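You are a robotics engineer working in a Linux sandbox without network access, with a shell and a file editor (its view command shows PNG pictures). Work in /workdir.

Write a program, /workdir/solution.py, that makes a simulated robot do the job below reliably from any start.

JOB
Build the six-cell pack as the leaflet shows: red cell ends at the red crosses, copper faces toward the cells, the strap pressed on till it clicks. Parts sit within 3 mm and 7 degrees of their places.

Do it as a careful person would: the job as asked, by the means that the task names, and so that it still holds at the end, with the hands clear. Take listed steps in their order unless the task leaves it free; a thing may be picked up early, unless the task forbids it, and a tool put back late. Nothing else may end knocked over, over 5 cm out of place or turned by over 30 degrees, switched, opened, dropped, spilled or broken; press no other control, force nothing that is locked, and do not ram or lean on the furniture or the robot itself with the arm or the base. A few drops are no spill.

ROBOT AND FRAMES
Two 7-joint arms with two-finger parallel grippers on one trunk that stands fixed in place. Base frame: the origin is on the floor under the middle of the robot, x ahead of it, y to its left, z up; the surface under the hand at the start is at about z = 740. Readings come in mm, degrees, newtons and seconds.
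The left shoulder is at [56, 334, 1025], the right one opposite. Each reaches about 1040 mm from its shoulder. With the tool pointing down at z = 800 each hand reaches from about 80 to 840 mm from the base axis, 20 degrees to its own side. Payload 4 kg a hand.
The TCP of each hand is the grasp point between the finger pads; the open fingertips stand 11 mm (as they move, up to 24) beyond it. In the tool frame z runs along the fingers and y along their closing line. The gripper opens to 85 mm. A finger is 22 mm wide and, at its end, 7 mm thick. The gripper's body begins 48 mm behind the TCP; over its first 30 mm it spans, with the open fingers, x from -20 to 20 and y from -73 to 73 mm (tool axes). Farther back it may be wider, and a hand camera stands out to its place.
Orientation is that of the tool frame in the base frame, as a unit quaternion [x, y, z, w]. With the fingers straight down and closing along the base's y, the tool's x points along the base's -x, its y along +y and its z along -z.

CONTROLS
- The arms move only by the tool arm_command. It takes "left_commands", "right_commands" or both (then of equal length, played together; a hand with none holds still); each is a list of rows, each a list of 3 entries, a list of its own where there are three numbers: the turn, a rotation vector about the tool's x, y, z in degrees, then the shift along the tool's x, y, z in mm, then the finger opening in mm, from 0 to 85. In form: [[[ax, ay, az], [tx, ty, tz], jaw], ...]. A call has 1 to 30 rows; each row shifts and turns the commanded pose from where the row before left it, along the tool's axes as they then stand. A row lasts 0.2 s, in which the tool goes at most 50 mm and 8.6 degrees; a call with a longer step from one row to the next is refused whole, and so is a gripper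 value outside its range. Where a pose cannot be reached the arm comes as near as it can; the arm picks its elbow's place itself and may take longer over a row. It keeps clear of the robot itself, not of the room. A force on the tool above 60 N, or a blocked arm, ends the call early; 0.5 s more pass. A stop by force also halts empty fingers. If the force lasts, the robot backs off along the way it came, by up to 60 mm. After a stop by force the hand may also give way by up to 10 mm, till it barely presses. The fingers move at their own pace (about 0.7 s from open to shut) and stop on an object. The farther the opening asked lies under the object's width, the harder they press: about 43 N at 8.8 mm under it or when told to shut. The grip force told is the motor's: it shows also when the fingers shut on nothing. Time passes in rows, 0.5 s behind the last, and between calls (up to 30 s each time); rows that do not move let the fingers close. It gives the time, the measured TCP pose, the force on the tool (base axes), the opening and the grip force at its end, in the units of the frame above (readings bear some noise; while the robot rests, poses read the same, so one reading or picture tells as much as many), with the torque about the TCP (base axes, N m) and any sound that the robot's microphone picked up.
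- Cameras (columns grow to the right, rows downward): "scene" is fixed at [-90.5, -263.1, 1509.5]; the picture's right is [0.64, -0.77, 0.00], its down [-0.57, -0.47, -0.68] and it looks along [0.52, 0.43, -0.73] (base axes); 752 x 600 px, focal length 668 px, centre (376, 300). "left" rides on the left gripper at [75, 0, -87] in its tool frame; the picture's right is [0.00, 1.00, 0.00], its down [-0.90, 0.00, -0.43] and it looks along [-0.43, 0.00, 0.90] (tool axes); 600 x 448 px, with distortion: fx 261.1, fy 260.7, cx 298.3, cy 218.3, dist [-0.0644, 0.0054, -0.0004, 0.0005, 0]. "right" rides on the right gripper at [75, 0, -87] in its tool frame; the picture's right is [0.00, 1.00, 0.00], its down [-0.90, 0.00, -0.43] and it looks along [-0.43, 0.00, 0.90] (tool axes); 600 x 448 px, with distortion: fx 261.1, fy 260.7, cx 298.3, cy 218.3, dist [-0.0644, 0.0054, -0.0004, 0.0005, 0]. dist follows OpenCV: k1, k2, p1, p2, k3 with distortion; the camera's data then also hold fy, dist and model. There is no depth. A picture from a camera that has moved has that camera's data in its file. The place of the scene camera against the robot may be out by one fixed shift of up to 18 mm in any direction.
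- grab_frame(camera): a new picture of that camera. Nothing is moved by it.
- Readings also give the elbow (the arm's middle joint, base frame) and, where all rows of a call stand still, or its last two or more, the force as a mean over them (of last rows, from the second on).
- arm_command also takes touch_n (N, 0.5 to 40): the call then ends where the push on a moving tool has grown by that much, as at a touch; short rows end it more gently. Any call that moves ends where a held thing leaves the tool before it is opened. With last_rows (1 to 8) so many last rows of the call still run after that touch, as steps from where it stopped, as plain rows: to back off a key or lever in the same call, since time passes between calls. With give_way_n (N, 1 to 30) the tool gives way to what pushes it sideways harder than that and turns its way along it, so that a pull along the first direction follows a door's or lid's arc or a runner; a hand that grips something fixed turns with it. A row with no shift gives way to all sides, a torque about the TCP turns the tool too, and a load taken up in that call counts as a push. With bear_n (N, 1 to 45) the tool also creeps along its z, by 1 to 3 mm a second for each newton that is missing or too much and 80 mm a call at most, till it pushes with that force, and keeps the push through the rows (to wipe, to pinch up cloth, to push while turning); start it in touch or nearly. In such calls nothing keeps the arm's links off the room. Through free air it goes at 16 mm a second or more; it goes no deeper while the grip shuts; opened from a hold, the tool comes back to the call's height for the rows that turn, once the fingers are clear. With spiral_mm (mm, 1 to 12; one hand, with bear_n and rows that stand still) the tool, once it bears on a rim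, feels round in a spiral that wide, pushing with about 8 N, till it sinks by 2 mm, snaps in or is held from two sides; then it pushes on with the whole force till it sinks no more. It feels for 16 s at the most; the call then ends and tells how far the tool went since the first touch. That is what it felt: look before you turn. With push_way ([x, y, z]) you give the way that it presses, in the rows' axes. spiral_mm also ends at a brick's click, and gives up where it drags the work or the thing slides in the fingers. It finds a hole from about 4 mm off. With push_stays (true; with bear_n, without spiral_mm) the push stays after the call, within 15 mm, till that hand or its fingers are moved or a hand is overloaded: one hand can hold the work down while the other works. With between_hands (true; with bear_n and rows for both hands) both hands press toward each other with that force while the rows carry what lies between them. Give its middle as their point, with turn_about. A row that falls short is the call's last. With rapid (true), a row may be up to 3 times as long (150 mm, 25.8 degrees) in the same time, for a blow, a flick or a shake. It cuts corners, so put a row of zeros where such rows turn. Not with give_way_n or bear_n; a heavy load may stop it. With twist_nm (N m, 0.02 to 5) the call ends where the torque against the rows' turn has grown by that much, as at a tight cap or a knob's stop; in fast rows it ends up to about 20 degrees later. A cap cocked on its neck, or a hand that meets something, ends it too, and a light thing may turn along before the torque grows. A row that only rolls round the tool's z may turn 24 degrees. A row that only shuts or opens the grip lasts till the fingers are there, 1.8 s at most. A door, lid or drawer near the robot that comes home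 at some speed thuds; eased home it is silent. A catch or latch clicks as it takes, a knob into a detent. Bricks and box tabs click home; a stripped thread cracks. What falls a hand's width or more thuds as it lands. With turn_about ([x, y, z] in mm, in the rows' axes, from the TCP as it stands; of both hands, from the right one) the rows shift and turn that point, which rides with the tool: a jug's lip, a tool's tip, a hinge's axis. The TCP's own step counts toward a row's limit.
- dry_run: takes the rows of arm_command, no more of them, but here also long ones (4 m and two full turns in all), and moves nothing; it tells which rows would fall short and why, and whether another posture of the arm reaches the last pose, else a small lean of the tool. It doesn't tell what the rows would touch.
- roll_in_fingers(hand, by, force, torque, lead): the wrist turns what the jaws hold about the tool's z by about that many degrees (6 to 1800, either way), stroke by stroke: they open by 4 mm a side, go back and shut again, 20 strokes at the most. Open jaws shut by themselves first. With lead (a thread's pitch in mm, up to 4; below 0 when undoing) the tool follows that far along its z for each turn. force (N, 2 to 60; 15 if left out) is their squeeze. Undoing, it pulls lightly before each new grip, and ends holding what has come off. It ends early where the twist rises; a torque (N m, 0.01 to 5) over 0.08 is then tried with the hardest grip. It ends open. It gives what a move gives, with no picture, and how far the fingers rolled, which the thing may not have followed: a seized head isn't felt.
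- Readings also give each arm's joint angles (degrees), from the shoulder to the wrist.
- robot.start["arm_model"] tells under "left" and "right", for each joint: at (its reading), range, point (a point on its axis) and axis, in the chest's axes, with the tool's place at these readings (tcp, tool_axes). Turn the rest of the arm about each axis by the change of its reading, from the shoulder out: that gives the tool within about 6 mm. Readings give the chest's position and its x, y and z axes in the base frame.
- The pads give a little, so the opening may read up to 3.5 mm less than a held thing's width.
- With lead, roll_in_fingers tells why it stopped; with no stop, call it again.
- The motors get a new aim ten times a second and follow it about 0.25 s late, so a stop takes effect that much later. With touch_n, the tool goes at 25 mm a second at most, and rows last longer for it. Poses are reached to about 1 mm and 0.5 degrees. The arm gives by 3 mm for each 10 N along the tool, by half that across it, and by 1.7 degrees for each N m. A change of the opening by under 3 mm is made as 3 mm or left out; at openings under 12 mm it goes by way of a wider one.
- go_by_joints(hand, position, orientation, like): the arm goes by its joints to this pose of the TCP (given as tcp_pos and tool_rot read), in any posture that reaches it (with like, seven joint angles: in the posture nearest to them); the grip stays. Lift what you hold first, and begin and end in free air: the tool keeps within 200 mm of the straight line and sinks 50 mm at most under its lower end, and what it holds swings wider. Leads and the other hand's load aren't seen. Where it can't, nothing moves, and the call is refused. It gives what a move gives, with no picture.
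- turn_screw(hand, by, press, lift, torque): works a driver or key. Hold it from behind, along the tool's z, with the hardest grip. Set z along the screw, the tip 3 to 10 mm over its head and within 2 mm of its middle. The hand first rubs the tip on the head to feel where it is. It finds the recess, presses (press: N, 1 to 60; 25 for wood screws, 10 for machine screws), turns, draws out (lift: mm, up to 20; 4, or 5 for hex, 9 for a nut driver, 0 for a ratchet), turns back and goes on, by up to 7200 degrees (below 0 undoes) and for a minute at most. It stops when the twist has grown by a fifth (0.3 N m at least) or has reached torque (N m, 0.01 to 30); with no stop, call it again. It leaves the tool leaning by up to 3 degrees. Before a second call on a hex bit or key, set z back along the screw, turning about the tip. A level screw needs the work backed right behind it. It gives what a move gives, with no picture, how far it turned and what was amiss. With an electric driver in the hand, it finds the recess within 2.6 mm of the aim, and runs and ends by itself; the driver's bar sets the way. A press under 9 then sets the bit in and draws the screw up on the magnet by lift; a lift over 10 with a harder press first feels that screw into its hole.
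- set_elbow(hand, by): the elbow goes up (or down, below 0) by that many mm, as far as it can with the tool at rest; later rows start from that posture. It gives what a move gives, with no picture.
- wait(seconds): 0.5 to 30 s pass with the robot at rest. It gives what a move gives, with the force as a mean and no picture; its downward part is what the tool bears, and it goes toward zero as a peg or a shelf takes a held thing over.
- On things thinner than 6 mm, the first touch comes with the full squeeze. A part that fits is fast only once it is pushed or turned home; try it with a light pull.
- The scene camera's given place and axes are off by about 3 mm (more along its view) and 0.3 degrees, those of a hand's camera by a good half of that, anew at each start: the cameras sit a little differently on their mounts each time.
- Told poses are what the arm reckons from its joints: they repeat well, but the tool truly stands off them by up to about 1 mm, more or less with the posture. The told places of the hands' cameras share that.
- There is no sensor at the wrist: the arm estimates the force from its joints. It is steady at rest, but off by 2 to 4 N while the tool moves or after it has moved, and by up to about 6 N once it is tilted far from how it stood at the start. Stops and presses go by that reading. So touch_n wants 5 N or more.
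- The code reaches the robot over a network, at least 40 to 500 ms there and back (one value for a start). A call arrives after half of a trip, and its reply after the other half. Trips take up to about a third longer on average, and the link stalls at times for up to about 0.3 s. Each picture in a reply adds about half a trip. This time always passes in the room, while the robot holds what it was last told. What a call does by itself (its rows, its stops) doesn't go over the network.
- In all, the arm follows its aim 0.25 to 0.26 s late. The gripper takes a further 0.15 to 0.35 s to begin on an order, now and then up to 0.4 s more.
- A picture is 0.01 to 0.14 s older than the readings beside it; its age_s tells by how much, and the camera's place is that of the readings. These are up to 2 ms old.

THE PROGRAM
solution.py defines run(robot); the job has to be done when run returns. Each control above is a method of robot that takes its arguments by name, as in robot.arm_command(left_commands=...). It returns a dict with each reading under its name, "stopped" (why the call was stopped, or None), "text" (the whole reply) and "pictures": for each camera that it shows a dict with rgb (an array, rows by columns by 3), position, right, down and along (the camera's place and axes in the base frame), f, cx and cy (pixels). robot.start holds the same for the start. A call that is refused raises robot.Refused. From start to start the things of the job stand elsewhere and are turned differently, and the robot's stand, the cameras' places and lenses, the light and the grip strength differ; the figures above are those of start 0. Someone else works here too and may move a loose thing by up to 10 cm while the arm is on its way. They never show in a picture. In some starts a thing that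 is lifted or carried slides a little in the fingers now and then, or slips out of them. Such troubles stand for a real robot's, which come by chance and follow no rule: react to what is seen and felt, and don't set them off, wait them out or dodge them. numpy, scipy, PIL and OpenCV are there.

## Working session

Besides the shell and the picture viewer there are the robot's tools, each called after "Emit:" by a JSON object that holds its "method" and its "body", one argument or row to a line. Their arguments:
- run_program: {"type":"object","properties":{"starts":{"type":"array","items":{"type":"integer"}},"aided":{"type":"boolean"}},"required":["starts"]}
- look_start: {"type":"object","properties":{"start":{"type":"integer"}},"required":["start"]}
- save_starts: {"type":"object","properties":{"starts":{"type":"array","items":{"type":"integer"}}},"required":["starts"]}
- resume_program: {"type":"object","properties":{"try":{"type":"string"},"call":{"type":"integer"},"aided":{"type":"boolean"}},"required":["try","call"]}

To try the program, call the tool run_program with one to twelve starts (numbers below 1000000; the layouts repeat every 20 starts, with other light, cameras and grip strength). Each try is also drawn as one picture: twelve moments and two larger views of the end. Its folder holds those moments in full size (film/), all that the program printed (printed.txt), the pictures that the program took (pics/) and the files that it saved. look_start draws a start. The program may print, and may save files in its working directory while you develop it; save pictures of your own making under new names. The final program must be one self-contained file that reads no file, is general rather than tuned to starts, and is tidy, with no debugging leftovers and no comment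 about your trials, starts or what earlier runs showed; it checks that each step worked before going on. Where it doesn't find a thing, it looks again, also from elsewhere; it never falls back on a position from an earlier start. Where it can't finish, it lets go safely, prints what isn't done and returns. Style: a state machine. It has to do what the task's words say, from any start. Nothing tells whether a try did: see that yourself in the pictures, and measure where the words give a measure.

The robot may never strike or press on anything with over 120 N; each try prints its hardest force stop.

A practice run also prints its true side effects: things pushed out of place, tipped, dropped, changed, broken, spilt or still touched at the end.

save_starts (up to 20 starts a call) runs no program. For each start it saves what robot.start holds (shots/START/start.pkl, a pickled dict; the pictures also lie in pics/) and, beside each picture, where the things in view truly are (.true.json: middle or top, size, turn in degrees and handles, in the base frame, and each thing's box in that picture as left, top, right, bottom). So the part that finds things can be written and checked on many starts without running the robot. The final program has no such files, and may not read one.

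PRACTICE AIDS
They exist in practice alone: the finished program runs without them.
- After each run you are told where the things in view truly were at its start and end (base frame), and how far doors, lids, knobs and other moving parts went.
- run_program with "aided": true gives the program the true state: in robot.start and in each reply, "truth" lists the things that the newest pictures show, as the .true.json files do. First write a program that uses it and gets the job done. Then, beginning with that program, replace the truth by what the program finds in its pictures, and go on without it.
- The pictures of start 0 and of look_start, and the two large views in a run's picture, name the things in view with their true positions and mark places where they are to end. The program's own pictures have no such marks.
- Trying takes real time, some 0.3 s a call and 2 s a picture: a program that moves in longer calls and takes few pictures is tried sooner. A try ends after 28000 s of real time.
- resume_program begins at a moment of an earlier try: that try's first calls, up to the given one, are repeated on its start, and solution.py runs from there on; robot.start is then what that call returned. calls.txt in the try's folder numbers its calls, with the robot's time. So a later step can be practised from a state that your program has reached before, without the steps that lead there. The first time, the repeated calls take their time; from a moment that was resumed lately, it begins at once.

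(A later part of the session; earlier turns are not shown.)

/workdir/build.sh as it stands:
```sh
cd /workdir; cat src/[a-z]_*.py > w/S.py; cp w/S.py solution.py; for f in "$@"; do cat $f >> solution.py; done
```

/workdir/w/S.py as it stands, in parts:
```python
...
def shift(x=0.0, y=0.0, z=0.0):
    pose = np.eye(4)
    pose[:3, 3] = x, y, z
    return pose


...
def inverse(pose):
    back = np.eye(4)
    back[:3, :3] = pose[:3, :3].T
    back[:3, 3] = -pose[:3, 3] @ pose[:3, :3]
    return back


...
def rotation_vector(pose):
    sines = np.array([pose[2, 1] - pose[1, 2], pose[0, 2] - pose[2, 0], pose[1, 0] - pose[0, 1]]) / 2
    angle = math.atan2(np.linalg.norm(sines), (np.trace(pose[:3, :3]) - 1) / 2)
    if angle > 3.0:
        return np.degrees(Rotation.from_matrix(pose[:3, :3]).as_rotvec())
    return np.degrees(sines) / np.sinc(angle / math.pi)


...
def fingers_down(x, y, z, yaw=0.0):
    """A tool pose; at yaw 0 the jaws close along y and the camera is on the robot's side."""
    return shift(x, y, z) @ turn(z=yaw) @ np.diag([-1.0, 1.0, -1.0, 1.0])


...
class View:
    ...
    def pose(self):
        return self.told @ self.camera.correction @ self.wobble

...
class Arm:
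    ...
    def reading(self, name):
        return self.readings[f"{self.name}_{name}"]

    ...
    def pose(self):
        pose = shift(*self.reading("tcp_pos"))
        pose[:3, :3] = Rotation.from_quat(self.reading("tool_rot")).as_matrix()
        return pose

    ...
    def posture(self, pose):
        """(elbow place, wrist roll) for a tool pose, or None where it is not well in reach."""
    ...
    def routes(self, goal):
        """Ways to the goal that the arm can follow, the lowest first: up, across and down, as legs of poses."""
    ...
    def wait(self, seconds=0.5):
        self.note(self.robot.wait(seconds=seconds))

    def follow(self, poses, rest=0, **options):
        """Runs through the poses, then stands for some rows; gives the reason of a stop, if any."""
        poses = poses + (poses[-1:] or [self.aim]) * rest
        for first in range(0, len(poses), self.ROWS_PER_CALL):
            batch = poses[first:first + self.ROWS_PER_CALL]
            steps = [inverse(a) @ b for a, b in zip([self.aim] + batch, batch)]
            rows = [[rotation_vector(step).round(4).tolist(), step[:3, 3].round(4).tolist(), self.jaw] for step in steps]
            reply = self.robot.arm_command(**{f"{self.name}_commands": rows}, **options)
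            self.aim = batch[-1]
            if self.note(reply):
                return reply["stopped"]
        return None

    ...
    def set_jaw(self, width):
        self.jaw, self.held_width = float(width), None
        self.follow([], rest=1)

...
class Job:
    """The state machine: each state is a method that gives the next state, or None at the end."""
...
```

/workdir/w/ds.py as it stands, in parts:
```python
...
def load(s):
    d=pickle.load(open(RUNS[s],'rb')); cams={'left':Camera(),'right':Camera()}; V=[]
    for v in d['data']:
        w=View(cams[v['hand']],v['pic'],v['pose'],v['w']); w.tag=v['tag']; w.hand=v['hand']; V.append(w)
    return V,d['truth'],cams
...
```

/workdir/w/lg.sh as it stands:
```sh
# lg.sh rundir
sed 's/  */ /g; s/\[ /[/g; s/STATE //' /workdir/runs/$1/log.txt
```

```bash
cd /workdir; python w/ins.py 017_start58 017_start43 | cut -c1-330; bash w/lg.sh 017_start58 | grep -B8 -A3 "fell short" | cut -c1-200 | head -90
```

```text
== 017_start58
 <survey> <find_cradle> <locate> <calibrate> <locate>
137 cell t0 r g0 c1 s0 ex0.92 | held 0.90/37 [0. -0.2 0. ] C1.00 gap-0.1 C0.96[0.5 -0.6 -0.1] sits 0.72/26 f1.00
192 cell t1 r g0 c0 s1 ex0.94 | held 0.95/38 [-0.1 0. -0.7] C0.95 gap0.0 C0.94[0.1 -0.2 -0.3] sits 0.83/30 f1.00
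229 cell t1 r g0 c0 s2 ex0.91 | held 1.00/25 [-0. 0. -0.] C0.95 gap-1.1 C0.96[-0.2 -0.7 -0.2] sits 0.81/13 f1.00
265 cell t1 r g0 c0 s3 ex0.92 | held 0.95/37 [0.1 -0. 0. ] C0.94 gap-1.0 C0.95[0. 0.1 -0.2] sits 0.75/27 f1.00
301 cell t2 r g0 c3 s4 ex0.94 | held 0.96/24 [0. 0. 0.] C0.97 gap-1.0 C0.92[0.2 -0.1 -0.1] sits 0.88/14 f1.00
338 cell t2 r g0 c0 s5 ex0.89 | held 1.00/40 [-0. -0. -0.6] C1.00 gap-0.7 C0.93[0.2 0.7 -0. ] sits 0.81/29 f1.00
376 link t1 r g0 c0 s6 ex0.94 | held 0.98/55 [-0.2 -0. 0.2] C0.92 gap0.0 C0.94[0. -0. -0.2] sits 0.92/44 f0.98
424 link t1 l g0 c8 s7 ex0.91 | held 0.93/53 [0. 0.2 0.9] C0.93 gap-0.6 C0.91[-0.1 0.1 0. ] sits 0.92/36 f0.98
467 link t15 l g0 c9 s8 ex0.92 | held 0.93/53 [-0.1 0.3 -0.1] C0.95 gap0.3 C0.94[-0. 0. 0.1] sits 0.92/36 f0.98
503 link t1 r g1 c23 s9 ex0.95 | held 0.85/22 [-0.3 0. -0.3] C0.94 gap1.0 C0.90[0.3 -0. -0.2] sits 0.83/40 f0.97
549 link t94 r g16 c65 STOP ex0.88 !!grasp the fingers came down on something <recover> <search> !!search the right hand fell short <recover> <survey> <find_cradle> <locate>
628 link t95 r g16 c74 STOP ex0.88 <set_down> !!set_down the right hand fell short <recover> <put_back> <set_down> !!set_down the right hand fell short <recover> <search> !!search the right hand fell short <recover> <survey> <find_cradle> <locate>
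740 link t95 r g16 c78 STOP ex0.90 !!grasp the fingers came down on something <finish>
== 017_start43
 <survey> <find_cradle> <locate> <calibrate> <locate>
140 cell t6 r g0 c3 s0 ex0.92 | held 1.00/40 [-0. -0. -0.2] C1.00 gap-0.6 C0.97[-0. -0.2 -0.5] sits 0.69/25 f1.00
196 cell t6 r g0 c3 s1 ex0.90 | held 0.97/39 [0. -0. -0.1] C0.96 gap-0.5 C0.97[0.2 0.1 -0.1] sits 0.72/26 f1.00
233 cell t5 r g0 c3 s2 ex0.92 !!grasp the part left the fingers <recover> <search>
267 cell t1 r g0 c3 s2 ex0.84 | held 0.77/20 [-0.1 0. -1. ] C0.96 gap0.2 C0.96[-0.3 -0.6 -0.1] sits 0.69/11 f1.00
310 cell t0 r g0 c3 s3 ex0.89 | held 0.97/39 [-0.1 0. -0.2] C0.96 gap-0.5 C0.95[0. -0.1 -0. ] sits 0.86/31 f1.00
346 cell t0 r g0 c3 s4 ex0.85 | held 0.96/24 [-0.1 0. -0.5] C0.96 gap-0.9 C0.90[-0.1 0.3 -0.1] sits 0.88/14 f1.00
384 cell t1 r g0 c3 s5 ex0.93 | held 1.00/40 [-0. -0. -0.6] C1.00 gap-0.3 C0.94[-0.3 0.8 -0.2] sits 0.94/34 f1.00
422 link t1 r g0 c6 s6 ex0.99 | held 0.95/53 [-0.2 0.2 -0.4] C0.95 gap0.4 C0.95[0.2 -0.1 0. ] sits 0.93/43 f0.99
465 link t2 r g0 c8 s7 ex0.89
472 link t0 r g0 c6 s7 ex0.94 | held 0.93/51 [0.2 -0. 2.7] C0.95 gap0.1 C0.95[-0.3 -0. 0. ] sits 0.90/36 f0.98
516 link t1 r g1 c10 s8 ex0.99 | held 0.95/53 [-0.1 -0. -0.2] C0.83 gap0.9 C0.57[-1.2 0.2 0.2] sits 0.85/33 f1.00
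556 link t1 r g1 c10 s9 ex0.99 | held 0.75/18 [-0. 0. 0.9] C0.95 gap0.5 C0.90[0.6 -0.1 -0. ] sits 0.85/41 f0.99
596 link t97 r g19 c136 STOP ex0.92 <set_down> | held 0.93/57 [-0.3 0.2 0.9]
632 link t90 r g16 c71 STOP !!examine the right hand fell short <recover> <search>
655 link t96 r g18 c116 STOP ex0.96 <set_down> | held 1.00/58 [0.1 0.2 -0.2]
685 link t90 r g16 c97 STOP ex0.99
692 link t96 r g18 c128 STOP ex0.95 <set_down> | held 0.91/53 [-0.1 0.2 -0.1]
729 link t90 l g16 c91 STOP ex0.93 !!grasp the fingers missed the link <recover> <search>
770 link t96 l g18 c139 STOP ex0.87 <set_down> | held 1.00/55 [0.2 -0.2 0.1]
808 link t90 l g15 c70 STOP ex0.86
824 link t99 l g16 c85 STOP ex0.91 <set_down> | held 1.00/49 [0. -0.2 0.3]
873 link t0 l g1 c20 s10 ex0.99 !!aim the part left the fingers <recover> <search>
917 link t99 l g20 c128 STOP ex0.96 <set_down> | held 0.88/52 [0.3 -0.7 0.6]
954 link t90 l g15 c70 STOP ex0.94
968 link t98 l g16 c86 STOP ex0.95 <set_down> | held 1.00/49 [-0.1 -0.1 -1.1]
1019 link t0 l g1 c21 s10 ex0.99 | held 0.83/20 [-0.1 0. 0.1] C0.96 gap0.1 C0.87[0.4 -0.2 -0.1] sits 0.79/31 f1.00
1070 blac t0 l g1 c15 s11 ex1.00 | held 0.92/24 [0. -0.1 0.5] C0.94 gap0.5 C0.87[0.4 -0. -0.1] sits 0.00/0 f0.99
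1114 red t0 r g1 c8 s12 ex1.00 | held 1.00/26 [-0. -0.1 -0.2] C0.96 gap-0.2 C0.84[0.3 -0.3 0.2] sits 0.00/0 f1.00 <inspect>
1176 stra t0 l g1 c17 s13 ex1.00 | held 0.96/141 [0.5 -0.2 2. ] C0.95 gap3.2 heard: snap C0.89[1.5 -1.6 -0.3] sits 0.94/169 f1.00 <finish>
[558.7] view 68 right [356. 191. 827.] yaw -24 q 74 58 50
[558.7] truth l link 349 196 745 y66 t96;
[558.7] settle link 0.88 sense 2.04 at [347.7 196.2 746. ] d [-0.5 0.2 -0.3] [-2.4 -2.9 -0.1] tilt 97.9
[558.7] grasp
[566.9] feel off [0.7 0.8 4.8] Fz 1 w 65.1
[566.9] TROUBLE grasp the fingers came down on something
[566.9] recover
[570.5] search
[571.4] TROUBLE search the right hand fell short
[571.4] recover
[574.6] survey
[583.7] view 69 right [518. -490. 970.] yaw -35 q -30 29 157
--
[651.7] view 83 right [353. 271. 850.] yaw -24 q 76 68 62
[651.7] truth l link 349 196 745 y66 t96;
[654.4] view 84 right [356. 193. 826.] yaw -24 q 73 59 49
[654.4] truth l link 349 196 745 y66 t96;
[654.4] settle link 0.88 sense 2.07 at [347.6 196.5 745.9] d [-0.9 0.3 0.1] [-1.3 -2. 0.1] tilt 97.5
[654.4] grasp
[662.0] feel off [0.2 -1. 0.5] Fz 1 w 65.1
[665.9] set_down
[666.8] TROUBLE set_down the right hand fell short
[666.8] recover
[668.4] put_back
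[669.2] set_down
[671.7] TROUBLE set_down the right hand fell short
[671.7] recover
[673.3] stopped: touch [] w 50.0 F [-1.9, -2.1, 0.8]
[675.8] feel off [0.5 0.3 26.1] Fz 0 w 50.0
[681.8] search
[682.7] TROUBLE search the right hand fell short
[682.7] recover
[685.9] survey
[694.6] view 85 right [520. -511. 950.] yaw -35 q -32 31 158
```

```bash
cd /workdir; awk '$2>545 && $2<690' runs/017_start58/calls.txt | tr '\n' ';' | sed 's/ s / /g; s/arm_command/ac/g'; echo; bash w/lg.sh 017_start58 | awk -F'[][]' '$2+0>545 && $2+0<560' | cut -c1-200;  bash w/lg.sh 017_start43 | awk -F'[][]' '$2+0>595 && $2+0<660' | cut -c1-200
```

```text
327 545.4 ac;328 546.8 ac;329 548.4 ac;330 549.5 wait;331 549.6 grab_frame;332 554.8 ac;333 555.8 wait;334 555.9 grab_frame;335 557.6 ac;336 558.7 wait;337 558.8 grab_frame;338 560.6 ac;339 561.4 ac;340 566.9 ac;341 568.5 wait;342 569.3 ac;343 570.5 ac;344 571.4 ac;345 573.0 wait;346 573.8 ac;347 574.6 ac;348 579.2 ac;349 582.6 set_elbow;350 583.7 wait;351 583.8 grab_frame;352 585.8 ac;353 586.9 wait;354 587.0 grab_frame;355 589.0 ac;356 590.1 wait;357 590.2 grab_frame;358 592.2 ac;359 593.3 wait;360 593.4 grab_frame;361 595.5 ac;362 596.6 wait;363 596.6 grab_frame;364 598.7 ac;365 599.8 wait;366 599.9 grab_frame;367 602.9 ac;368 604.0 wait;369 604.0 grab_frame;370 605.9 ac;371 607.9 ac;372 609.0 wait;373 609.0 grab_frame;374 610.9 ac;375 612.0 wait;376 612.1 grab_frame;377 614.0 ac;378 615.1 wait;379 615.1 grab_frame;380 617.0 ac;381 618.1 wait;382 618.2 grab_frame;383 620.2 ac;384 621.3 wait;385 621.4 grab_frame;386 623.3 ac;387 624.4 wait;388 624.4 grab_frame;389 626.9 ac;390 628.0 wait;391 628.0 grab_frame;392 645.3 ac;393 650.6 ac;394 651.7 wait;395 651.8 grab_frame;396 653.4 ac;397 654.4 wait;398 654.5 grab_frame;399 656.4 ac;400 658.9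 ac;401 662.0 ac;402 663.9 ac;403 665.0 wait;404 665.9 ac;405 666.8 ac;406 668.4 wait;407 669.2 ac;408 671.7 ac;409 673.3 wait;410 674.8 ac;411 675.8 wait;412 677.0 ac;413 678.0 ac;414 679.0 ac;415 679.8 ac;416 681.0 ac;417 681.8 ac;418 682.7 ac;419 684.3 wait;420 685.1 ac;421 685.9 ac;
[546.8] verify
[549.5] view 66 right [483. 16. 857.] yaw 0 q 18 49 118
[549.5] truth cradle 513 -11 759 y-90 t0; l link 485 16 763 y-89 t0;
[549.5] fit cradle 1 0.90 156 at [512.7 -11.2 758.9] d [0.3 -0. -0.2] [-0. 0. 0.]
[549.5] sits 9 True 0.83 40 fill 0.97 sense 0.43 off [-0.1 0.1 -0. 0.1 0.2 0.4]
[549.5] choose
[549.5] move link [348.22 196.02 746.38] tilt 94 right grip 16 cost 65 STOP [322.87 164.5 740. ] up 1.0
[549.5] examine
[555.8] view 67 right [352. 270. 852.] yaw -24 q 77 66 61
[555.8] truth l link 349 196 745 y66 t96;
[558.7] view 68 right [356. 191. 827.] yaw -24 q 74 58 50
[558.7] truth l link 349 196 745 y66 t96;
[558.7] settle link 0.88 sense 2.04 at [347.7 196.2 746. ] d [-0.5 0.2 -0.3] [-2.4 -2.9 -0.1] tilt 97.9
[558.7] grasp
[596.0] view 73 right [482. -84. 856.] yaw 0 q 15 39 134
[596.0] truth cradle 512 -110 759 y-90 t0; l link 485 -84 763 y-90 t0;
[596.0] fit cradle 1 0.90 154 at [512. -110.8 759. ] d [0.6 -0.1 -0. ] [-0. 0. -0.]
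[596.0] sits 9 True 0.85 41 fill 0.99 sense 0.44 off [-0.2 0.2 -0. 0.1 0.2 0.1]
[596.0] choose
[596.0] move link [590.01 76.17 746.25] tilt 97 right grip 19 cost 136 STOP [301.59 132. 745.5 ] up 0.0
[596.0] examine
[601.0] view 74 right [555. 11. 850.] yaw -10 q 22 55 129
[601.0] truth cradle 512 -110 759 y-90 t0; l link 590 77 745 y-101 t96;
[603.8] view 75 right [602. 73. 824.] yaw -10 q 29 68 130
[603.8] truth l link 590 77 745 y-101 t96;
[603.8] settle link 0.92 sense 1.45 at [590. 76.7 746.7] d [-0. 0.5 0.5] [-3.8 -3.3 -0.8] tilt 92.9
[603.8] grasp
[608.8] feel off [-0.7 0.1 -0.4] Fz 1 w 65.2
[613.3] set_down
[622.1] view 76 right [291. 138. 798.] yaw -210 q 81 47 -71
[622.1] truth l link 285 141 778 y61 t93;
[622.1] held link True first 0.93 57 best 0.93 of 1 at [285.4 140.7 778.3] dtool [-0.3 0.2 0.9] [-0. 0.5 0.1]
[623.8] stopped: touch [] w 50.0 F [1.0, -0.4, 1.1]
[627.5] feel off [-0.1 -0.6 7.9] Fz 1 w 50.0
[632.6] choose
[632.6] move link [286. 141. 744.5] tilt 90 right grip 16 cost 71 STOP [253.5 224.13 740. ] up 1.0
[632.6] examine
[642.2] view 77 right [299. 213. 850.] yaw -33 q 84 59 58
[642.2] truth l link 286 141 745 y61 t96;
[643.3] TROUBLE examine the right hand fell short
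[643.3] recover
[645.7] search
[649.8] view 78 right [277. 55. 909.] yaw 0 q 47 28 110
[649.8] truth
[653.0] view 79 right [276. 226. 909.] yaw 0 q 61 47 104
[653.0] truth
[655.8] view 80 right [216. 141. 910.] yaw 0 q 59 34 99
[655.8] truth
[655.8] settle red terminal 0.99 sense 0.58 at [304.2 48.5 759.5] d [-0.2 -0.1 0.6] [0.7 -0.2 0.7] tilt 0.4
[655.8] find link [('0.95', [285, 141, 747])]
[655.8] choose
[655.8] move link [285.12 140.52 746.96] tilt 96 right grip 18 cost 116 STOP [301.59 132. 745.5 ] up 0.0
[655.8] examine
```

```bash
cd /workdir; cat > w/x3.py <<'E'
def run(robot):
    j = Job(robot); r, l = j.arms; j.parked.add(l)
    def show(tag):
        p = r.posture(r.pose)
        print(tag, r.reading('joint angles'), 'elbow', r.reading('elbow'), 'model', None if p is None else (p[0].round(), round(p[1])), r.pose[:3,3].round(), r.pose[:3,2].round(2), j.readings['clock'])
    show('start'); print(j.readings['text'][-400:])
    goal = shift(349,196,910) @ fingers_down(-10,-85,0)
    legs = next(r.routes(goal)); poses = sum(legs, [])
    steps = [inverse(a) @ b for a, b in zip([r.aim] + poses, poses)]
    rows = [[rotation_vector(step).round(4).tolist(), step[:3, 3].round(4).tolist(), 85] for step in steps]
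    d = robot.dry_run(right_commands=rows)
    print(len(rows), {k: v for k, v in d.items() if k != 'pictures'})
    r.follow(poses); show('after'); print(j.readings['text'][:1500])
E
bash build.sh w/x3.py
```

```text
(no output)
```

Emit:
{"method": "resume_program", "body": {
  "try": "017_start58",
  "call": 343
}}

```text
start 58: the program ran to its end; ended at 573 s after 2 calls; force stops 0; side effects: none; picture: runs/019_start58/film.png
truly, at the start (base frame, mm): green cell middle [394.0, 95.0, 759.0], turned -87.0 degrees; green cell middle [396.0, 49.0, 759.0], turned -87.0 degrees; green cell middle [399.0, 3.0, 759.0], turned -87.0 degrees; green cell middle [402.0, -43.0, 759.0], turned -87.0 degrees; green cell middle [404.0, -88.0, 759.0], turned -87.0 degrees; green cell middle [407.0, -131.0, 759.0], turned -87.0 degrees; cell link middle [372.0, 232.0, 758.0], turned 179.0 degrees; cell link middle [495.0, 130.0, 758.0], turned -117.0 degrees; cell link middle [349.0, 196.0, 745.0], turned 66.0 degrees; cell link middle [558.0, 144.0, 764.0], turned 82.0 degrees; cell link middle [532.0, -317.0, 758.0], turned -160.0 degrees; red terminal middle [238.0, -50.0, 759.0], turned -170.0 degrees; black terminal middle [482.0, -273.0, 759.0], turned -14.0 degrees; cell strap middle [279.0, 86.0, 749.0], turned -62.0 degrees; tall blue damper stay middle [550.0, 291.0, 774.0], turned -90.0 degrees; aerial tube middle [486.0, 289.0, 797.0], turned -90.0 degrees
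truly, at the end (base frame, mm): green cell middle [512.0, 56.0, 756.0], turned 91.0 degrees; green cell middle [512.0, 29.0, 756.0], turned -89.0 degrees; green cell middle [512.0, 2.0, 756.0], turned 91.0 degrees; green cell middle [512.0, -24.0, 756.0], turned -90.0 degrees; green cell middle [513.0, -52.0, 756.0], turned 91.0 degrees; green cell middle [513.0, -77.0, 756.0], turned -90.0 degrees; cell link middle [485.0, 16.0, 763.0], turned -89.0 degrees; cell link middle [540.0, 43.0, 763.0], turned 90.0 degrees; cell link middle [349.0, 196.0, 745.0], turned 66.0 degrees; cell link middle [541.0, -65.0, 763.0], turned 90.0 degrees; cell link middle [540.0, -11.0, 763.0], turned 90.0 degrees; red terminal middle [238.0, -50.0, 759.0], turned -170.0 degrees; black terminal middle [482.0, -273.0, 759.0], turned -14.0 degrees; cell strap middle [279.0, 86.0, 749.0], turned -62.0 degrees; cell board middle [400.0, -18.0, 746.0], turned -87.0 degrees; link board middle [472.0, 185.0, 746.0], turned -90.0 degrees
start [58.8, 77.4, -57.1, 66.4, 90.3, 98.9, 36.1] elbow [279.0, 16.0, 1122.1] model (array([ 115.,   40., 1207.]), -50) [341. 200. 771.] [ 0.62 -0.25 -0.75] 570.5
 -1.7, 0.9]
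right_mean force: [-1.54, -1.61, 0.9]
right_wrist_torque: [0.42, -0.12, 0.18]
right_gripper_width: 85.0
right_grip_force: 0.1
right_joint angles: [58.8, 77.4, -57.1, 66.4, 90.3, 98.9, 36.1]
right_elbow: [279.0, 16.0, 1122.1]
right joints allow a turn about the tool's z of: [0.0, -130.0]
chest position: [-0.1, -0.2, 1024.8]
chest axes: [[1.0, 0.0, 0.0], [0.0, 1.0, 0.0], [0.0, 0.0, 1.0]]
11 {'stopped': None, 'text': 'every row is in reach', 'every row is in reach': ''}
after [22.6, 66.4, -89.0, 81.1, 66.5, 92.4, 75.7] elbow [417.9, -192.9, 1199.0] model (array([ 191., -126., 1365.]), -122) [338. 111. 910.] [-0.  0. -1.] 573.3
clock: 573.3
left_tcp_pos: [420.2, 559.6, 1010.9]
left_tool_rot: [-0.537, 0.843, 0.0, 0.001]
left_force: [0.4, -0.7, -0.9]
left_wrist_torque: [0.09, 0.19, -0.09]
left_gripper_width: 85.0
left_grip_force: 0.1
left_joint angles: [-49.9, 19.9, -24.0, 90.7, 8.5, 71.1, 139.5]
left_elbow: [145.9, 442.1, 1421.1]
right_tcp_pos: [338.5, 111.3, 909.7]
right_tool_rot: [0.002, 1.0, 0.002, -0.001]
right_force: [-0.3, 0.4, 0.7]
right_wrist_torque: [0.01, -0.1, 0.1]
right_gripper_width: 85.0
right_grip_force: 0.1
right_joint angles: [22.6, 66.4, -89.0, 81.1, 66.5, 92.4, 75.7]
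right_elbow: [417.9, -192.9, 1199.0]
right joints allow a turn about the tool's z of: [340.0, -100.0]
chest position: [-0.1, -0.2, 1024.8]
chest axes: [[1.0, 0.0, 0.0], [0.0, 1.0, 0.0], [0.0, 0.0, 1.0]]
```

```bash
cd /workdir; bash w/lg.sh 017_start43 | awk -F'[][]' '$2+0>684 && $2+0<875' | grep -v "^\[[0-9.]*\] \(choose\|examine\)$" | cut -c1-170
```

```text
[685.4] move link [286. 141. 744.5] tilt 90 right grip 16 cost 97 STOP [349.5 -243.87 740. ] up 1.0
[689.8] view 84 right [299. 211. 849.] yaw -30 q 84 58 60
[689.8] truth l link 286 141 745 y60 t96;
[692.4] view 85 right [294. 136. 824.] yaw -30 q 86 51 54
[692.4] truth l link 286 141 745 y60 t96;
[692.4] settle link 0.99 sense 2.05 at [285. 142. 746.3] d [-1. 1. 1.8] [-3.1 -5.4 -0.3] tilt 96.2
[692.4] move link [284.99 142.05 746.33] tilt 96 right grip 18 cost 128 STOP [274. 156.59 745.5 ] up 0.0
[696.9] view 86 right [234. 91. 850.] yaw -30 q 67 34 69
[696.9] truth l link 286 141 745 y60 t96;
[699.6] view 87 right [301. 133. 824.] yaw -30 q 62 43 75
[699.6] truth l link 286 141 745 y60 t96;
[699.6] settle link 0.95 sense 1.60 at [285.5 141.6 746.2] d [0.5 -0.5 -0.1] [0.5 -1.1 0.4] tilt 96.9
[699.6] grasp
[704.6] feel off [0.5 0.5 0.3] Fz 0 w 65.2
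[709.0] set_down
[718.6] view 88 right [280. 146. 798.] yaw -240 q 77 46 -110
[718.6] truth l link 283 142 778 y-150 t90;
[718.6] held link True first 0.91 53 best 0.91 of 1 at [282.8 141.1 778.8] dtool [-0.1 0.2 -0.1] [0. 0.2 -0.3]
[720.2] stopped: touch [] w 49.6 F [0.1, 0.7, 0.8]
[724.0] feel off [-0.2 0.3 8.5] Fz 1 w 49.6
[729.1] move link [283. 141. 744.5] tilt 90 left grip 16 cost 91 STOP [349.5 -242.13 740. ] up 1.0
[740.9] view 89 left [356. 155. 850.] yaw -240 q 38 44 12
[740.9] truth l link 283 141 745 y-151 t96;
[743.7] view 90 left [278. 150. 825.] yaw -240 q 44 42 4
[743.7] truth l link 283 141 745 y-151 t96;
[743.7] settle link 0.93 sense 2.05 at [283.3 140.4 746.3] d [0.3 -0.6 1.8] [5.1 2.7 -0.8] tilt 95.8
[743.7] grasp
[749.2] feel off [-0. 0.5 0.1] Fz 2 w 65.2
[753.5] TROUBLE grasp the fingers missed the link
[753.5] recover
[758.1] search
[764.6] view 91 left [273. 55. 909.] yaw 0 q 19 21 107
[764.6] truth
[767.8] view 92 left [273. 224. 910.] yaw -0 q -16 5 148
[767.8] truth
[770.6] view 93 left [213. 141. 910.] yaw -0 q 2 8 120
[770.6] truth
[770.6] settle red terminal 0.99 sense 0.58 at [304.1 48.6 759.5] d [-0.1 0.1 0. ] [0.1 0.2 0. ] tilt 0.2
[770.6] find link [('0.98', [306, 84, 747])]
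[770.6] move link [305.51 84.35 746.77] tilt 96 left grip 18 cost 139 STOP [340. -258.59 745.5 ] up 0.0
[778.3] view 94 left [256. 33. 852.] yaw -238 q 44 28 -8
[778.3] truth l link 306 85 745 y-148 t96;
[781.1] view 95 left [296. 100. 826.] yaw -238 q 34 29 1
[781.1] truth l link 306 85 745 y-148 t96;
[781.1] settle link 0.87 sense 1.60 at [306.7 84.3 747. ] d [1.2 -0.1 0.3] [-1.4 -1.6 -0. ] tilt 94.4
[781.1] grasp
[786.6] feel off [-0.4 -0.3 -0.3] Fz 2 w 64.8
[790.8] set_down
[797.5] view 96 left [347. -248. 798.] yaw -120 q 70 60 -115
[797.5] truth l link 350 -243 777 y-29 t92;
[797.5] held link True first 1.00 55 best 1.00 of 1 at [349.8 -242.8 779. ] dtool [0.2 -0.2 0.1] [-0. -0.1 -0. ]
[799.1] stopped: touch [] w 50.0 F [0.0, -0.3, 2.2]
[802.9] feel off [0.7 -0.1 8.9] Fz 2 w 50.0
[808.0] move link [349. -243. 744.5] tilt 90 left grip 15 cost 70 STOP [284. 141. 740.] up 1.0
[822.0] view 97 left [404. -289. 848.] yaw 60 q 32 63 114
[822.0] truth l link 350 -243 745 y-30 t96;
[824.8] view 98 left [361. -224. 823.] yaw 60 q 26 60 128
[824.8] truth l link 350 -243 745 y-30 t96;
[824.8] settle link 0.86 sense 1.12 at [349.9 -243. 745.9] d [0.9 0. 1.4] [-7.9 4.8 -0.2] tilt 99.2
[824.8] move link [349.88 -242.99 745.91] tilt 99 left grip 16 cost 85 STOP [349.5 -242.13 740. ] up 1.0
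[838.1] view 99 left [304. -184. 851.] yaw -120 q 65 48 -44
[838.1] truth l link 350 -243 745 y-30 t96;
[840.9] view 100 left [347. -249. 826.] yaw -120 q 63 57 -54
[840.9] truth l link 350 -243 745 y-30 t96;
[840.9] settle link 0.91 sense 2.23 at [350.2 -242.4 746.2] d [0.3 0.6 0.3] [2.1 -1.1 -0.2] tilt 96.9
[840.9] grasp
[845.9] feel off [-0.2 -0.3 0.1] Fz 2 w 65.2
[850.4] set_down
[862.6] view 101 left [360. -225. 798.] yaw 60 q 31 61 135
[862.6] truth l link 349 -244 793 y150 t1;
[862.6] held link True first 1.00 49 best 1.00 of 1 at [349.1 -243.9 793.6] dtool [0. -0.2 0.3] [-0. 0.4 0.2]
[864.3] stopped: touch [] w 49.6 F [0.9, 0.2, 2.3]
[868.4] feel off [0. 0. 7.] Fz 2 w 49.6
[873.4] move link [349. -243. 758.] tilt 0 left grip 1 cost 20 seat 10
```

```bash
cd /workdir; python w/ins.py 017_start47 017_start42 | grep -v " cell t" | cut -c1-260; bash w/lg.sh 017_start47 | grep -B12 "missed" | cut -c1-170
```

```text
== 017_start47
 <survey> <find_cradle> <locate> <calibrate> <locate>
405 link t1 l g0 c4 s6 ex1.00 | held 0.95/53 [-0. -0. 0.5] C0.90 gap-0.9 C0.92[-0.1 0.1 -0.1] sits 0.96/44 f1.00
446 link t1 l g0 c6 s7 ex0.95 | held 0.95/53 [-0.1 -0.1 -0. ] C0.89 gap-0.5 C0.92[0.6 0.1 0.3] sits 0.95/36 f0.99
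489 link t13 l g2 c62 STOP ex0.94 <set_down> | held 1.00/38 [-0. -0.2 1.2]
540 link t0 l g0 c9 s8 ex0.99 | held 0.95/53 [-0.2 0. 0.7] C0.90 gap8.8 gap0.4 C0.92[1. -0.7 0.3] sits 0.92/36 f1.00
597 link t77 l g4 c58 STOP ex0.94 <set_down> | held 0.84/51 [-0. 0.1 1.1]
652 link t0 l g1 c0 s9 ex1.00 | held 0.83/20 [-0.1 -0.1 -0.2] C0.93 gap1.9 C0.57[0.7 -0. -0.2] sits 0.81/39 f0.99
701 link t95 r g18 c110 STOP ex0.95 <set_down> | held 0.85/47 [0.1 -0.2 -0.6]
743 link t90 r g15 c57 STOP ex0.87
762 link t99 r g16 c60 STOP ex0.93 !!grasp the fingers missed the link <recover> <search>
807 link t94 r g16 c59 STOP ex0.94 <set_down> | held 0.98/49 [-0. 0.1 -0.3]
852 link t0 r g1 c0 s10 ex1.00 | held 0.85/22 [-0.1 -0.2 -0.2] C0.93 gap-0.3 C0.46[0.1 0.1 -0.3] sits 0.85/33 f0.99
900 blac t0 r g1 c0 s11 ex0.99 | held 0.85/22 [-0. 0. 0.3] C0.92 gap2.9 gap0.2 C0.52[1. 0. 0.3] sits 0.00/0 f1.00
949 red t0 r g1 c12 s12 ex1.00 | held 0.96/25 [-0. -0.3 -0. ] C0.77 gap2.8 gap0.1 C0.44[0.9 -0.4 0.2] sits 0.00/0 f1.00 <inspect>
1013 stra t0 r g1 c11 s13 ex1.00 | held 0.88/129 [0.5 -0.2 -0. ] C0.85 gap3.6 heard: snap C0.42[1.9 1.5 0.2] <search> <survey> <find_cradle> <locate> <inspect> !!inspect the left hand cannot get a view <recover> <survey> <find_cradle> <locate> <inspect> <surve
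== 017_start42
 <survey> <find_cradle> <locate> <calibrate> <locate>
583 link t1 l g0 c11 s6 ex0.89 | held 0.88/49 [0.1 -0.1 0.4] C0.97 gap12.2 gap4.6 gap4.5 | held 0.91/51 [-0.2 0.1 2.2] C0.94 gap2.2 C0.93[0.4 0. -0.5] sits 0.88/42 f0.97
667 link t1 l g0 c0 s7 ex0.99 | held 0.96/53 [-0.2 0.1 -0.4] C0.96 gap9.5 gap0.9 C0.94[1.1 -0.8 -0. ] sits 0.84/32 f0.99
730 link t1 r g0 c19 s8 ex0.95 | held 0.95/53 [-0.1 0.1 0.8] C0.95 gap0.5 C0.94[0.4 -0.1 0.1] sits 0.87/33 f0.98
779 link t1 r g0 c10 s9 ex0.99 | held 0.98/55 [-0.2 0.1 0.1] C0.73 gap7.8 gap0.5 C0.69[0.3 -0.9 -0.2] sits 0.96/46 f0.95
833 link t96 l g21 c146 STOP ex0.95 <set_down> | held 1.00/59 [0.1 0.7 -0.2]
882 link t90 l g16 c57 STOP ex0.97
899 link t96 l g22 c105 STOP ex0.95 <set_down> | held 1.00/19 [-0.1 -0. 0.2]
936 link t90 l g16 c57 STOP ex0.97
944 link t96 l g22 c105 STOP ex0.91 <set_down> | held 1.00/19 [-0. 0. 0.1]
981 link t90 l g16 c57 STOP ex0.98 <set_down> | held 1.00/49 [0. 0.1 -0. ]
1027 link t0 r g1 c8 s10 ex0.98 | held 0.81/21 [-0. -0. -0.2] C0.94 gap-0.4 C0.90[0.3 0.5 0. ] sits 0.84/32 f0.98
1077 blac t0 l g1 c9 s11 ex1.00 | held 0.96/27 [0.1 0. 2.1] C0.95 gap3.1 gap1.1 C0.85[1.2 -0.2 0.3] sits 0.00/0 f1.00
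1137 red t0 r g1 c79 s12 ex0.91 | held 0.92/22 [-0. -0.1 0.2] C0.96 gap-0.1 C0.87[0.5 0.2 0.1] sits 0.00/0 f1.00 <inspect>
1217 stra t0 r g0 c0 s13 ex1.00 | held 0.99/133 [0.1 -0.3 -0.1] C0.93 gap3.8 heard: snap C0.90[1.4 1.3 -0.2] sits 0.89/167 f1.00 <finish>
[762.1] truth l link 340 102 745 y-120 t96;
[762.1] settle link 0.87 sense 1.08 at [339.9 101.7 747.2] d [-0.1 -0.3 2.7] [4. 7.5 0.4] tilt 98.5
[762.1] choose
[762.1] move link [339.9 101.72 747.19] tilt 99 right grip 16 cost 60 STOP [340.87 101.5 740. ] up 1.0
[762.1] examine
[774.4] view 78 right [330. 27. 852.] yaw -210 q 52 52 -21
[774.4] truth cradle 563 39 759 y-90 t0; l link 340 102 745 y-120 t96;
[777.2] view 79 right [334. 105. 827.] yaw -210 q 55 59 -29
[777.2] truth l link 340 102 745 y-120 t96;
[777.2] settle link 0.93 sense 2.17 at [340.5 102.4 745.6] d [0.6 0.6 -1.6] [-0.9 -2.1 -0.2] tilt 96.3
[777.2] grasp
[782.2] feel off [0.1 0.4 -0.3] Fz -3 w 65.1
[786.8] TROUBLE grasp the fingers missed the link
```

```bash
cd /workdir; awk '$2>776 && $2<790' runs/017_start47/calls.txt | tr '\n' ';'; bash w/lg.sh 017_start47 | awk -F'[][]' '$2+0>786 && $2+0<830' | cut -c1-170
cat > w/x3.py <<'E'
def run(robot):
    j = Job(robot); r, l = j.arms; j.parked.add(l)
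    from PIL import Image
    ims = []
    def snap():
        ims.append(robot.grab_frame(camera='right')['pictures']['right']['rgb'][150:420, 130:470])
    r.jaw = 65.0
    snap()
    for w in (56, 52, 47, 0):
        r.set_jaw(w); r.wait(); print(w, r.width, r.reading('grip_force'), r.reading('force'), r.pose[:3,3]); snap()
    Image.fromarray(np.vstack([np.hstack(ims[:3]), np.hstack(ims[3:] + ims[:1])])).save('cl.png')
E
bash build.sh w/x3.py
```

```text
429 776.1 s arm_command;430 777.2 s wait;431 777.3 s grab_frame;432 778.7 s arm_command;433 780.4 s arm_command;434 782.2 s arm_command;435 784.0 s arm_command;436 785.1 s wait;437 786.8 s arm_command;438 788.4 s wait;[786.8] TROUBLE grasp the fingers missed the link
[786.8] recover
[791.6] search
[801.1] view 80 right [331. 17. 910.] yaw 0 q 57 26 132
[801.1] truth
[804.3] view 81 right [331. 187. 910.] yaw 0 q 65 43 121
[804.3] truth
[807.2] view 82 right [270. 102. 910.] yaw 0 q 68 31 120
[807.2] truth
[807.2] find link [('0.95', [288, 88, 747])]
[807.2] choose
[807.2] move link [288.13 87.61 746.68] tilt 94 right grip 16 cost 59 STOP [340.87 101.5 740. ] up 1.0
[807.2] examine
[817.7] view 83 right [344. 137. 853.] yaw -207 q 57 57 -35
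[817.7] truth l link 288 88 745 y-118 t96;
[820.6] view 84 right [280. 91. 827.] yaw -207 q 62 52 -24
[820.6] truth l link 288 88 745 y-118 t96;
[820.6] settle link 0.94 sense 2.08 at [288.9 87.5 745.7] d [0.8 -0.1 -1. ] [-1.3 3.1 -0.2] tilt 96.6
[820.6] grasp
[826.1] feel off [0.1 -0.2 -0.1] Fz -3 w 64.9
```

Emit:
{"method": "resume_program", "body": {
  "try": "017_start47",
  "call": 434
}}

```text
start 47: the program ran to its end; ended at 793 s after 13 calls; force stops 0; side effects: none; picture: runs/020_start47/film.png
truly, at the start (base frame, mm): green cell middle [454.0, 141.0, 759.0], turned -84.0 degrees; green cell middle [459.0, 96.0, 759.0], turned -84.0 degrees; green cell middle [464.0, 50.0, 759.0], turned -84.0 degrees; green cell middle [468.0, 4.0, 759.0], turned -84.0 degrees; green cell middle [473.0, -42.0, 759.0], turned -84.0 degrees; green cell middle [477.0, -84.0, 759.0], turned -84.0 degrees; cell link middle [454.0, 180.0, 750.0], turned -2.0 degrees; cell link middle [377.0, 118.0, 758.0], turned -5.0 degrees; cell link middle [505.0, 272.0, 763.0], turned -103.0 degrees; cell link middle [412.0, 251.0, 766.0], turned -122.0 degrees; cell link middle [592.0, -224.0, 745.0], turned -173.0 degrees; red terminal middle [603.0, -277.0, 759.0], turned -142.0 degrees; black terminal middle [462.0, -231.0, 759.0], turned 171.0 degrees; cell strap middle [333.0, -92.0, 749.0], turned 83.0 degrees; aerial tube middle [536.0, 339.0, 797.0], turned -90.0 degrees; tall blue damper stay middle [600.0, 341.0, 774.0], turned -90.0 degrees
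truly, at the end (base frame, mm): green cell middle [563.0, -28.0, 756.0], turned -90.0 degrees; green cell middle [563.0, 106.0, 756.0], turned 90.0 degrees; green cell middle [563.0, 79.0, 756.0], turned -90.0 degrees; green cell middle [563.0, 52.0, 756.0], turned 91.0 degrees; green cell middle [563.0, 26.0, 756.0], turned -90.0 degrees; green cell middle [563.0, -1.0, 756.0], turned 90.0 degrees; cell link middle [535.0, 66.0, 763.0], turned -90.0 degrees; cell link middle [591.0, 39.0, 763.0], turned 91.0 degrees; cell link middle [591.0, -14.0, 763.0], turned 90.0 degrees; cell link middle [590.0, 93.0, 763.0], turned 90.0 degrees; cell link middle [288.0, 88.0, 745.0], turned -118.0 degrees; red terminal middle [603.0, -277.0, 759.0], turned -142.0 degrees; black terminal middle [462.0, -231.0, 759.0], turned 171.0 degrees; cell strap middle [333.0, -92.0, 749.0], turned 83.0 degrees; cell board middle [466.0, 29.0, 746.0], turned -84.0 degrees; link board middle [456.0, 235.0, 746.0], turned -101.0 degrees
56 56.5 0.0 [0.8, -2.0, -3.0] [346.9  99.3 765.6]
52 52.5 0.2 [0.7, -2.0, -3.1] [346.8  99.3 765.6]
47 47.2 0.1 [0.7, -2.1, -3.2] [346.9  99.3 765.6]
0 0.0 24.9 [0.6, -1.7, -3.3] [346.9  99.3 765.6]
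```

View /workdir/runs/020_start47/cl.png

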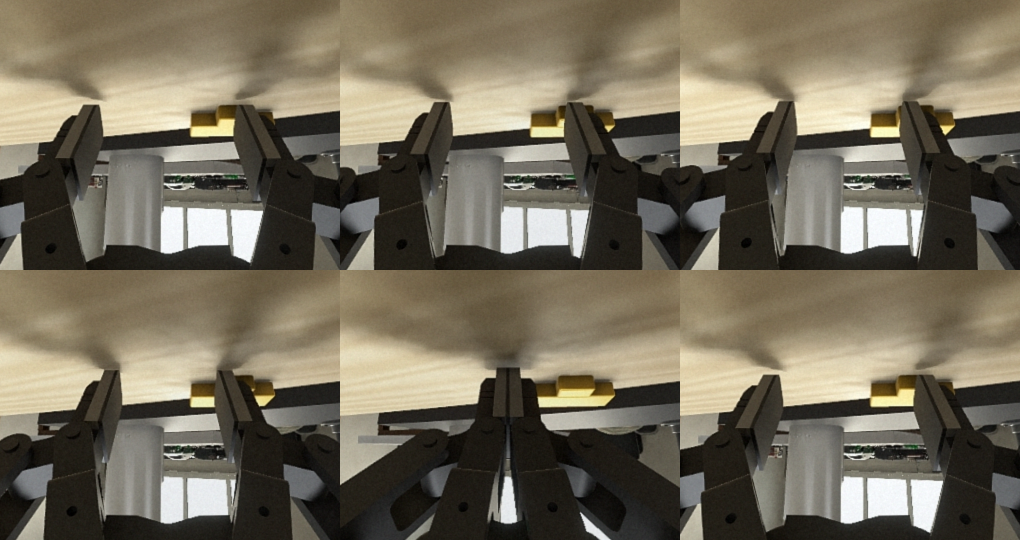

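```bash
cd /workdir; python w/ins.py 017_start48 | grep -v " cell t" | cut -c1-300; bash w/lg.sh 017_start48 | tail -32 | cut -c1-200; cat w/rv.py; python - <<'E'
import json,glob
for s in range(20):
    seen={}
    for f in glob.glob(f'/workdir/shots/{s}/pics/*.true.json'):
        d=json.load(open(f)); 
        for t in (d if isinstance(d,list) else d.get('things',d.get('truth',[]))):
            if ('link' in t['name'] or t['name'].endswith('terminal')) and 'board' not in t['name'] and t.get('tilt',0)>3: seen[tuple(t['centre'])]=(t['name'][:5],t['centre'],t['yaw'],t['tilt'])
    print(s,list(seen.values()))
E
```

```text
== 017_start48
 <survey> <find_cradle> <locate> <calibrate> <locate>
429 link t2 l g0 c10 s6 ex0.90 | held 0.96/54 [-0.1 0.3 0.3] C0.96 gap8.1 gap0.5 C0.95[0.9 -0.6 -0.2] sits 0.94/47 f0.98
483 link t0 r g0 c29 s7 ex0.94 | held 0.93/53 [-0. 0.2 1.3] C0.95 gap8.9 gap0.5 C0.96[1.1 -0.5 0.1] sits 0.95/37 f0.98
541 link t1 r g1 c15 s8 ex0.97 | held 0.93/53 [-0.1 0.1 0.3] C0.94 gap0.7 C0.67[-1.5 0.1 0.6] sits 0.79/31 f0.99
584 link t0 r g1 c18 s9 ex0.99 | held 0.67/18>0.86[0. 10.4 -0.1] [1. 0.1 1.2] C0.96 gap9.7 gap8.7 gap2.2 C0.88[4.7 -0.2 -0. ] sits 0.88/44 f1.00 <survey> <find_cradle> <locate>
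703 link t92 l g10 c173 STOP ex0.98 <survey> <find_cradle> <locate> <survey> <finish>
[722.6] view 81 left [378. 330. 859.] yaw 44 q -26 23 129
[722.6] truth l link 441 291 749 y-138 t98;
[727.0] view 82 left [453. 303. 833.] yaw 44 q -18 33 122
[727.0] truth l link 441 291 749 y-138 t98;
[727.0] settle link 0.98 sense 2.07 at [441.2 291.1 749.8] d [-0.1 0. -1.3] [-4.8 -2.5 -0.3] tilt 97.0
[727.0] choose
[727.0] survey
[732.9] view 83 left [519. 510. 950.] yaw 35 q -39 33 153
[736.6] view 84 left [560. 339. 950.] yaw 15 q -21 35 151
[740.4] view 85 left [560. 170. 950.] yaw 0 q -2 39 145
[743.9] view 86 left [560. -0. 950.] yaw 0 q 19 48 132
[747.7] view 87 left [340. -0. 949.] yaw 0 q 23 28 112
[751.3] view 88 left [340. 170. 949.] yaw -0 q -5 13 139
[755.3] view 89 left [375. 430. 949.] yaw 30 q -36 12 162
[760.8] view 90 right [520. -510. 950.] yaw -35 q -46 36 146
[764.5] view 91 right [559. -340. 950.] yaw -15 q -27 38 144
[768.1] view 92 right [560. -170. 950.] yaw 0 q -7 42 140
[771.7] view 93 right [560. 0. 950.] yaw 0 q 16 50 128
[775.5] view 94 right [340. 0. 950.] yaw 0 q 16 31 106
[779.0] view 95 right [339. -170. 950.] yaw -0 q -17 17 131
[783.0] view 96 right [375. -430. 950.] yaw -30 q -55 15 154
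[783.0] find_cradle
[783.0] find cradle [('0.84', [568, 39, 761]), ('0.30', [214, -404, 761]), ('0.30', [213, 380, 760])]
[783.0] locate
[783.0] find strap [('1.00', [370, 36, 751])]
[783.0] find link [('0.86', [441, 291, 751])]
[783.0] find red terminal [('0.90', [319, 53, 760]), ('0.35', [606, 397, 773]), ('0.31', [438, 401, 756])]
[783.0] find black terminal [('0.91', [356, -104, 760]), ('0.57', [373, 418, 751])]
[783.0] loose [('str', [370, 36, 751]), ('lin', [441, 291, 751]), ('red', [319, 53, 760]), ('bla', [356, -104, 760])] pack [568.4 39.33 740. -0. -0.05 -0.48]
[783.0] choose
[783.0] survey
[783.0] finish
"""python w/rv.py run n1 n2 ... : overlays of logged views"""
import sys, pickle, glob
sys.path.insert(0,'/workdir/w')
from S import *
import S
SH={s.name:s for s in (CELL,STRAP,LINK,RED_TERMINAL,BLACK_TERMINAL)}
def rundir(r):
    return '/workdir/runs/'+r if isinstance(r,str) and '_' in r else sorted(glob.glob('/workdir/runs/%03d_*'%int(r)))[0]
_cams={}
def lv(run,n):
    d=pickle.load(open('%s/v%03d.pkl'%(rundir(run),n),'rb'))
    pic=dict(d['pic']); pic['rgb']=cv2.imdecode(pic['rgb'],1)
    cam=Camera(); cam.correction=d['corr']; cam.casts=list(d['casts']); cam.lever=d.get('lever')
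    v=View(cam,pic,d['pose'],d['w']); v.d=d; v.raw=pic['rgb']; v.n=n
    v.filled=[SEATS[i] for i in d['filled']]
    v.pack=Part(cradle_shape(v.filled),d['pack']) if d['pack'] is not None else None
    v.loose=[Part(SH[n],p) for n,p in d['loose']]
    v.part=Part(SH[d['part'][0]],d['part'][1]) if d['part'] else None
    v.held=Part(v.part.shape,v.tool@d['in_hand']) if v.part and d['in_hand'] is not None and d['state'] in('insert','set_down','aim') else None
    return v
def draw(v,parts,centre=None,r=110,sc=3,reach=2.5,others=None):
    img=np.clip(v.rgb*170/v.level,0,255).astype(np.uint8)[...,::-1]
    c=v.project(np.array([centre]))[0] if centre is not None else np.array(v.size)/2
    x0,y0=(c-r).astype(int)
    M=np.array([[sc,0,-x0*sc+(sc-1)/2],[0,sc,-y0*sc+(sc-1)/2]],float)
    out=cv2.warpAffine(img,M,(2*r*sc,2*r*sc),flags=cv2.INTER_CUBIC)
    T=lambda p:tuple(int(round(x)) for x in M@np.r_[p,1])
    for p in parts:
        pts,nr,px,found=measure_edges(v,p,[o for o in (others if others is not None else parts) if o is not p],reach)
        e=v.project(carry(p.pose,pts))
        for a,b,f in zip(e,px,found):
            if f: cv2.line(out,T(a),T(b),(255,255,0),1)
            cv2.circle(out,T(a),1,(0,255,0) if f else (255,0,255),-1)
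    cv2.putText(out,'%d %s'%(v.n,v.d['state']),(5,20),0,0.6,(255,255,255),2)
    return out
def mont(ims,cols=3,name='/workdir/m.png'):
    while len(ims)%cols: ims.append(np.zeros_like(ims[0]))
    cv2.imwrite(name,np.vstack([np.hstack(ims[i:i+cols]) for i in range(0,len(ims),cols)]))
def main():
    ims=[]
    args=[a for a in sys.argv[2:] if not a.startswith('-')]
    full='-f' in sys.argv
    for n in map(int,args):
        v=lv(sys.argv[1],n)
        parts=[p for p in (v.pack,v.held or v.part) if p] if '-r' not in sys.argv else []
        cen=(v.held or v.part or v.pack).centre if not full else None
        ims.append(draw(v,parts,cen,*((250,1) if full else (84,3))))
    mont(ims,min(3,len(ims)))
def wire(v,lines,centre,rx,ry,sc,gain=1.0):
    img=np.clip(255*(np.maximum(v.rgb,0)*gain/v.level*0.7)**0.7,0,255).astype(np.uint8)[...,::-1]
    c=v.project(np.array([centre]))[0]; x0,y0=(c-(rx,ry)).astype(int)
    M=np.array([[sc,0,-x0*sc],[0,sc,-y0*sc]],float)
    out=cv2.warpAffine(img,M,(2*rx*sc,2*ry*sc),flags=cv2.INTER_CUBIC)
    for pts,col in lines:
        for p in v.project(pts):
            cv2.circle(out,tuple(np.round(M@np.r_[p,1]).astype(int)),1,col,-1)
    return out
def seg(pose,a,b,d=2.0):
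    a,b=np.array(a,float),np.array(b,float); return carry(pose,np.linspace(a,b,2+int(np.linalg.norm(b-a)/d)))
if __name__=='__main__': main()
0 [('cell ', [504.0, 136.0, 745.0], 37.0, 95)]
1 []
2 [('cell ', [569.0, 123.0, 745.0], -145.0, 96)]
3 [('cell ', [590.0, 77.0, 745.0], -101.0, 96)]
4 []
5 [('cell ', [461.0, 276.0, 762.0], 175.0, 11)]
6 [('cell ', [588.0, 213.0, 747.0], 129.0, 99), ('black', [656.0, -197.0, 745.0], -57.0, 96)]
7 [('cell ', [454.0, 181.0, 750.0], -2.0, 76), ('cell ', [505.0, 272.0, 763.0], -102.0, 13), ('cell ', [592.0, -223.0, 745.0], -173.0, 96)]
8 [('cell ', [441.0, 291.0, 749.0], -138.0, 98)]
9 []
10 [('cell ', [572.0, 176.0, 747.0], -54.0, 99)]
11 [('cell ', [377.0, 110.0, 764.0], -24.0, 15)]
12 [('cell ', [447.0, 194.0, 750.0], -152.0, 76)]
13 [('cell ', [543.0, 128.0, 747.0], 132.0, 98)]
14 []
15 []
16 [('cell ', [496.0, 284.0, 747.0], -42.0, 99)]
17 [('cell ', [651.0, -311.0, 746.0], -79.0, 90)]
18 [('cell ', [349.0, 196.0, 745.0], 66.0, 96), ('cell ', [558.0, 144.0, 764.0], 82.0, 15)]
19 [('cell ', [406.0, 148.0, 746.0], -57.0, 90)]
```

```bash
cd /workdir/w; python rv.py 017_start48 81 82 84 88 89 83 -f -r
```

```text
(no output)
```

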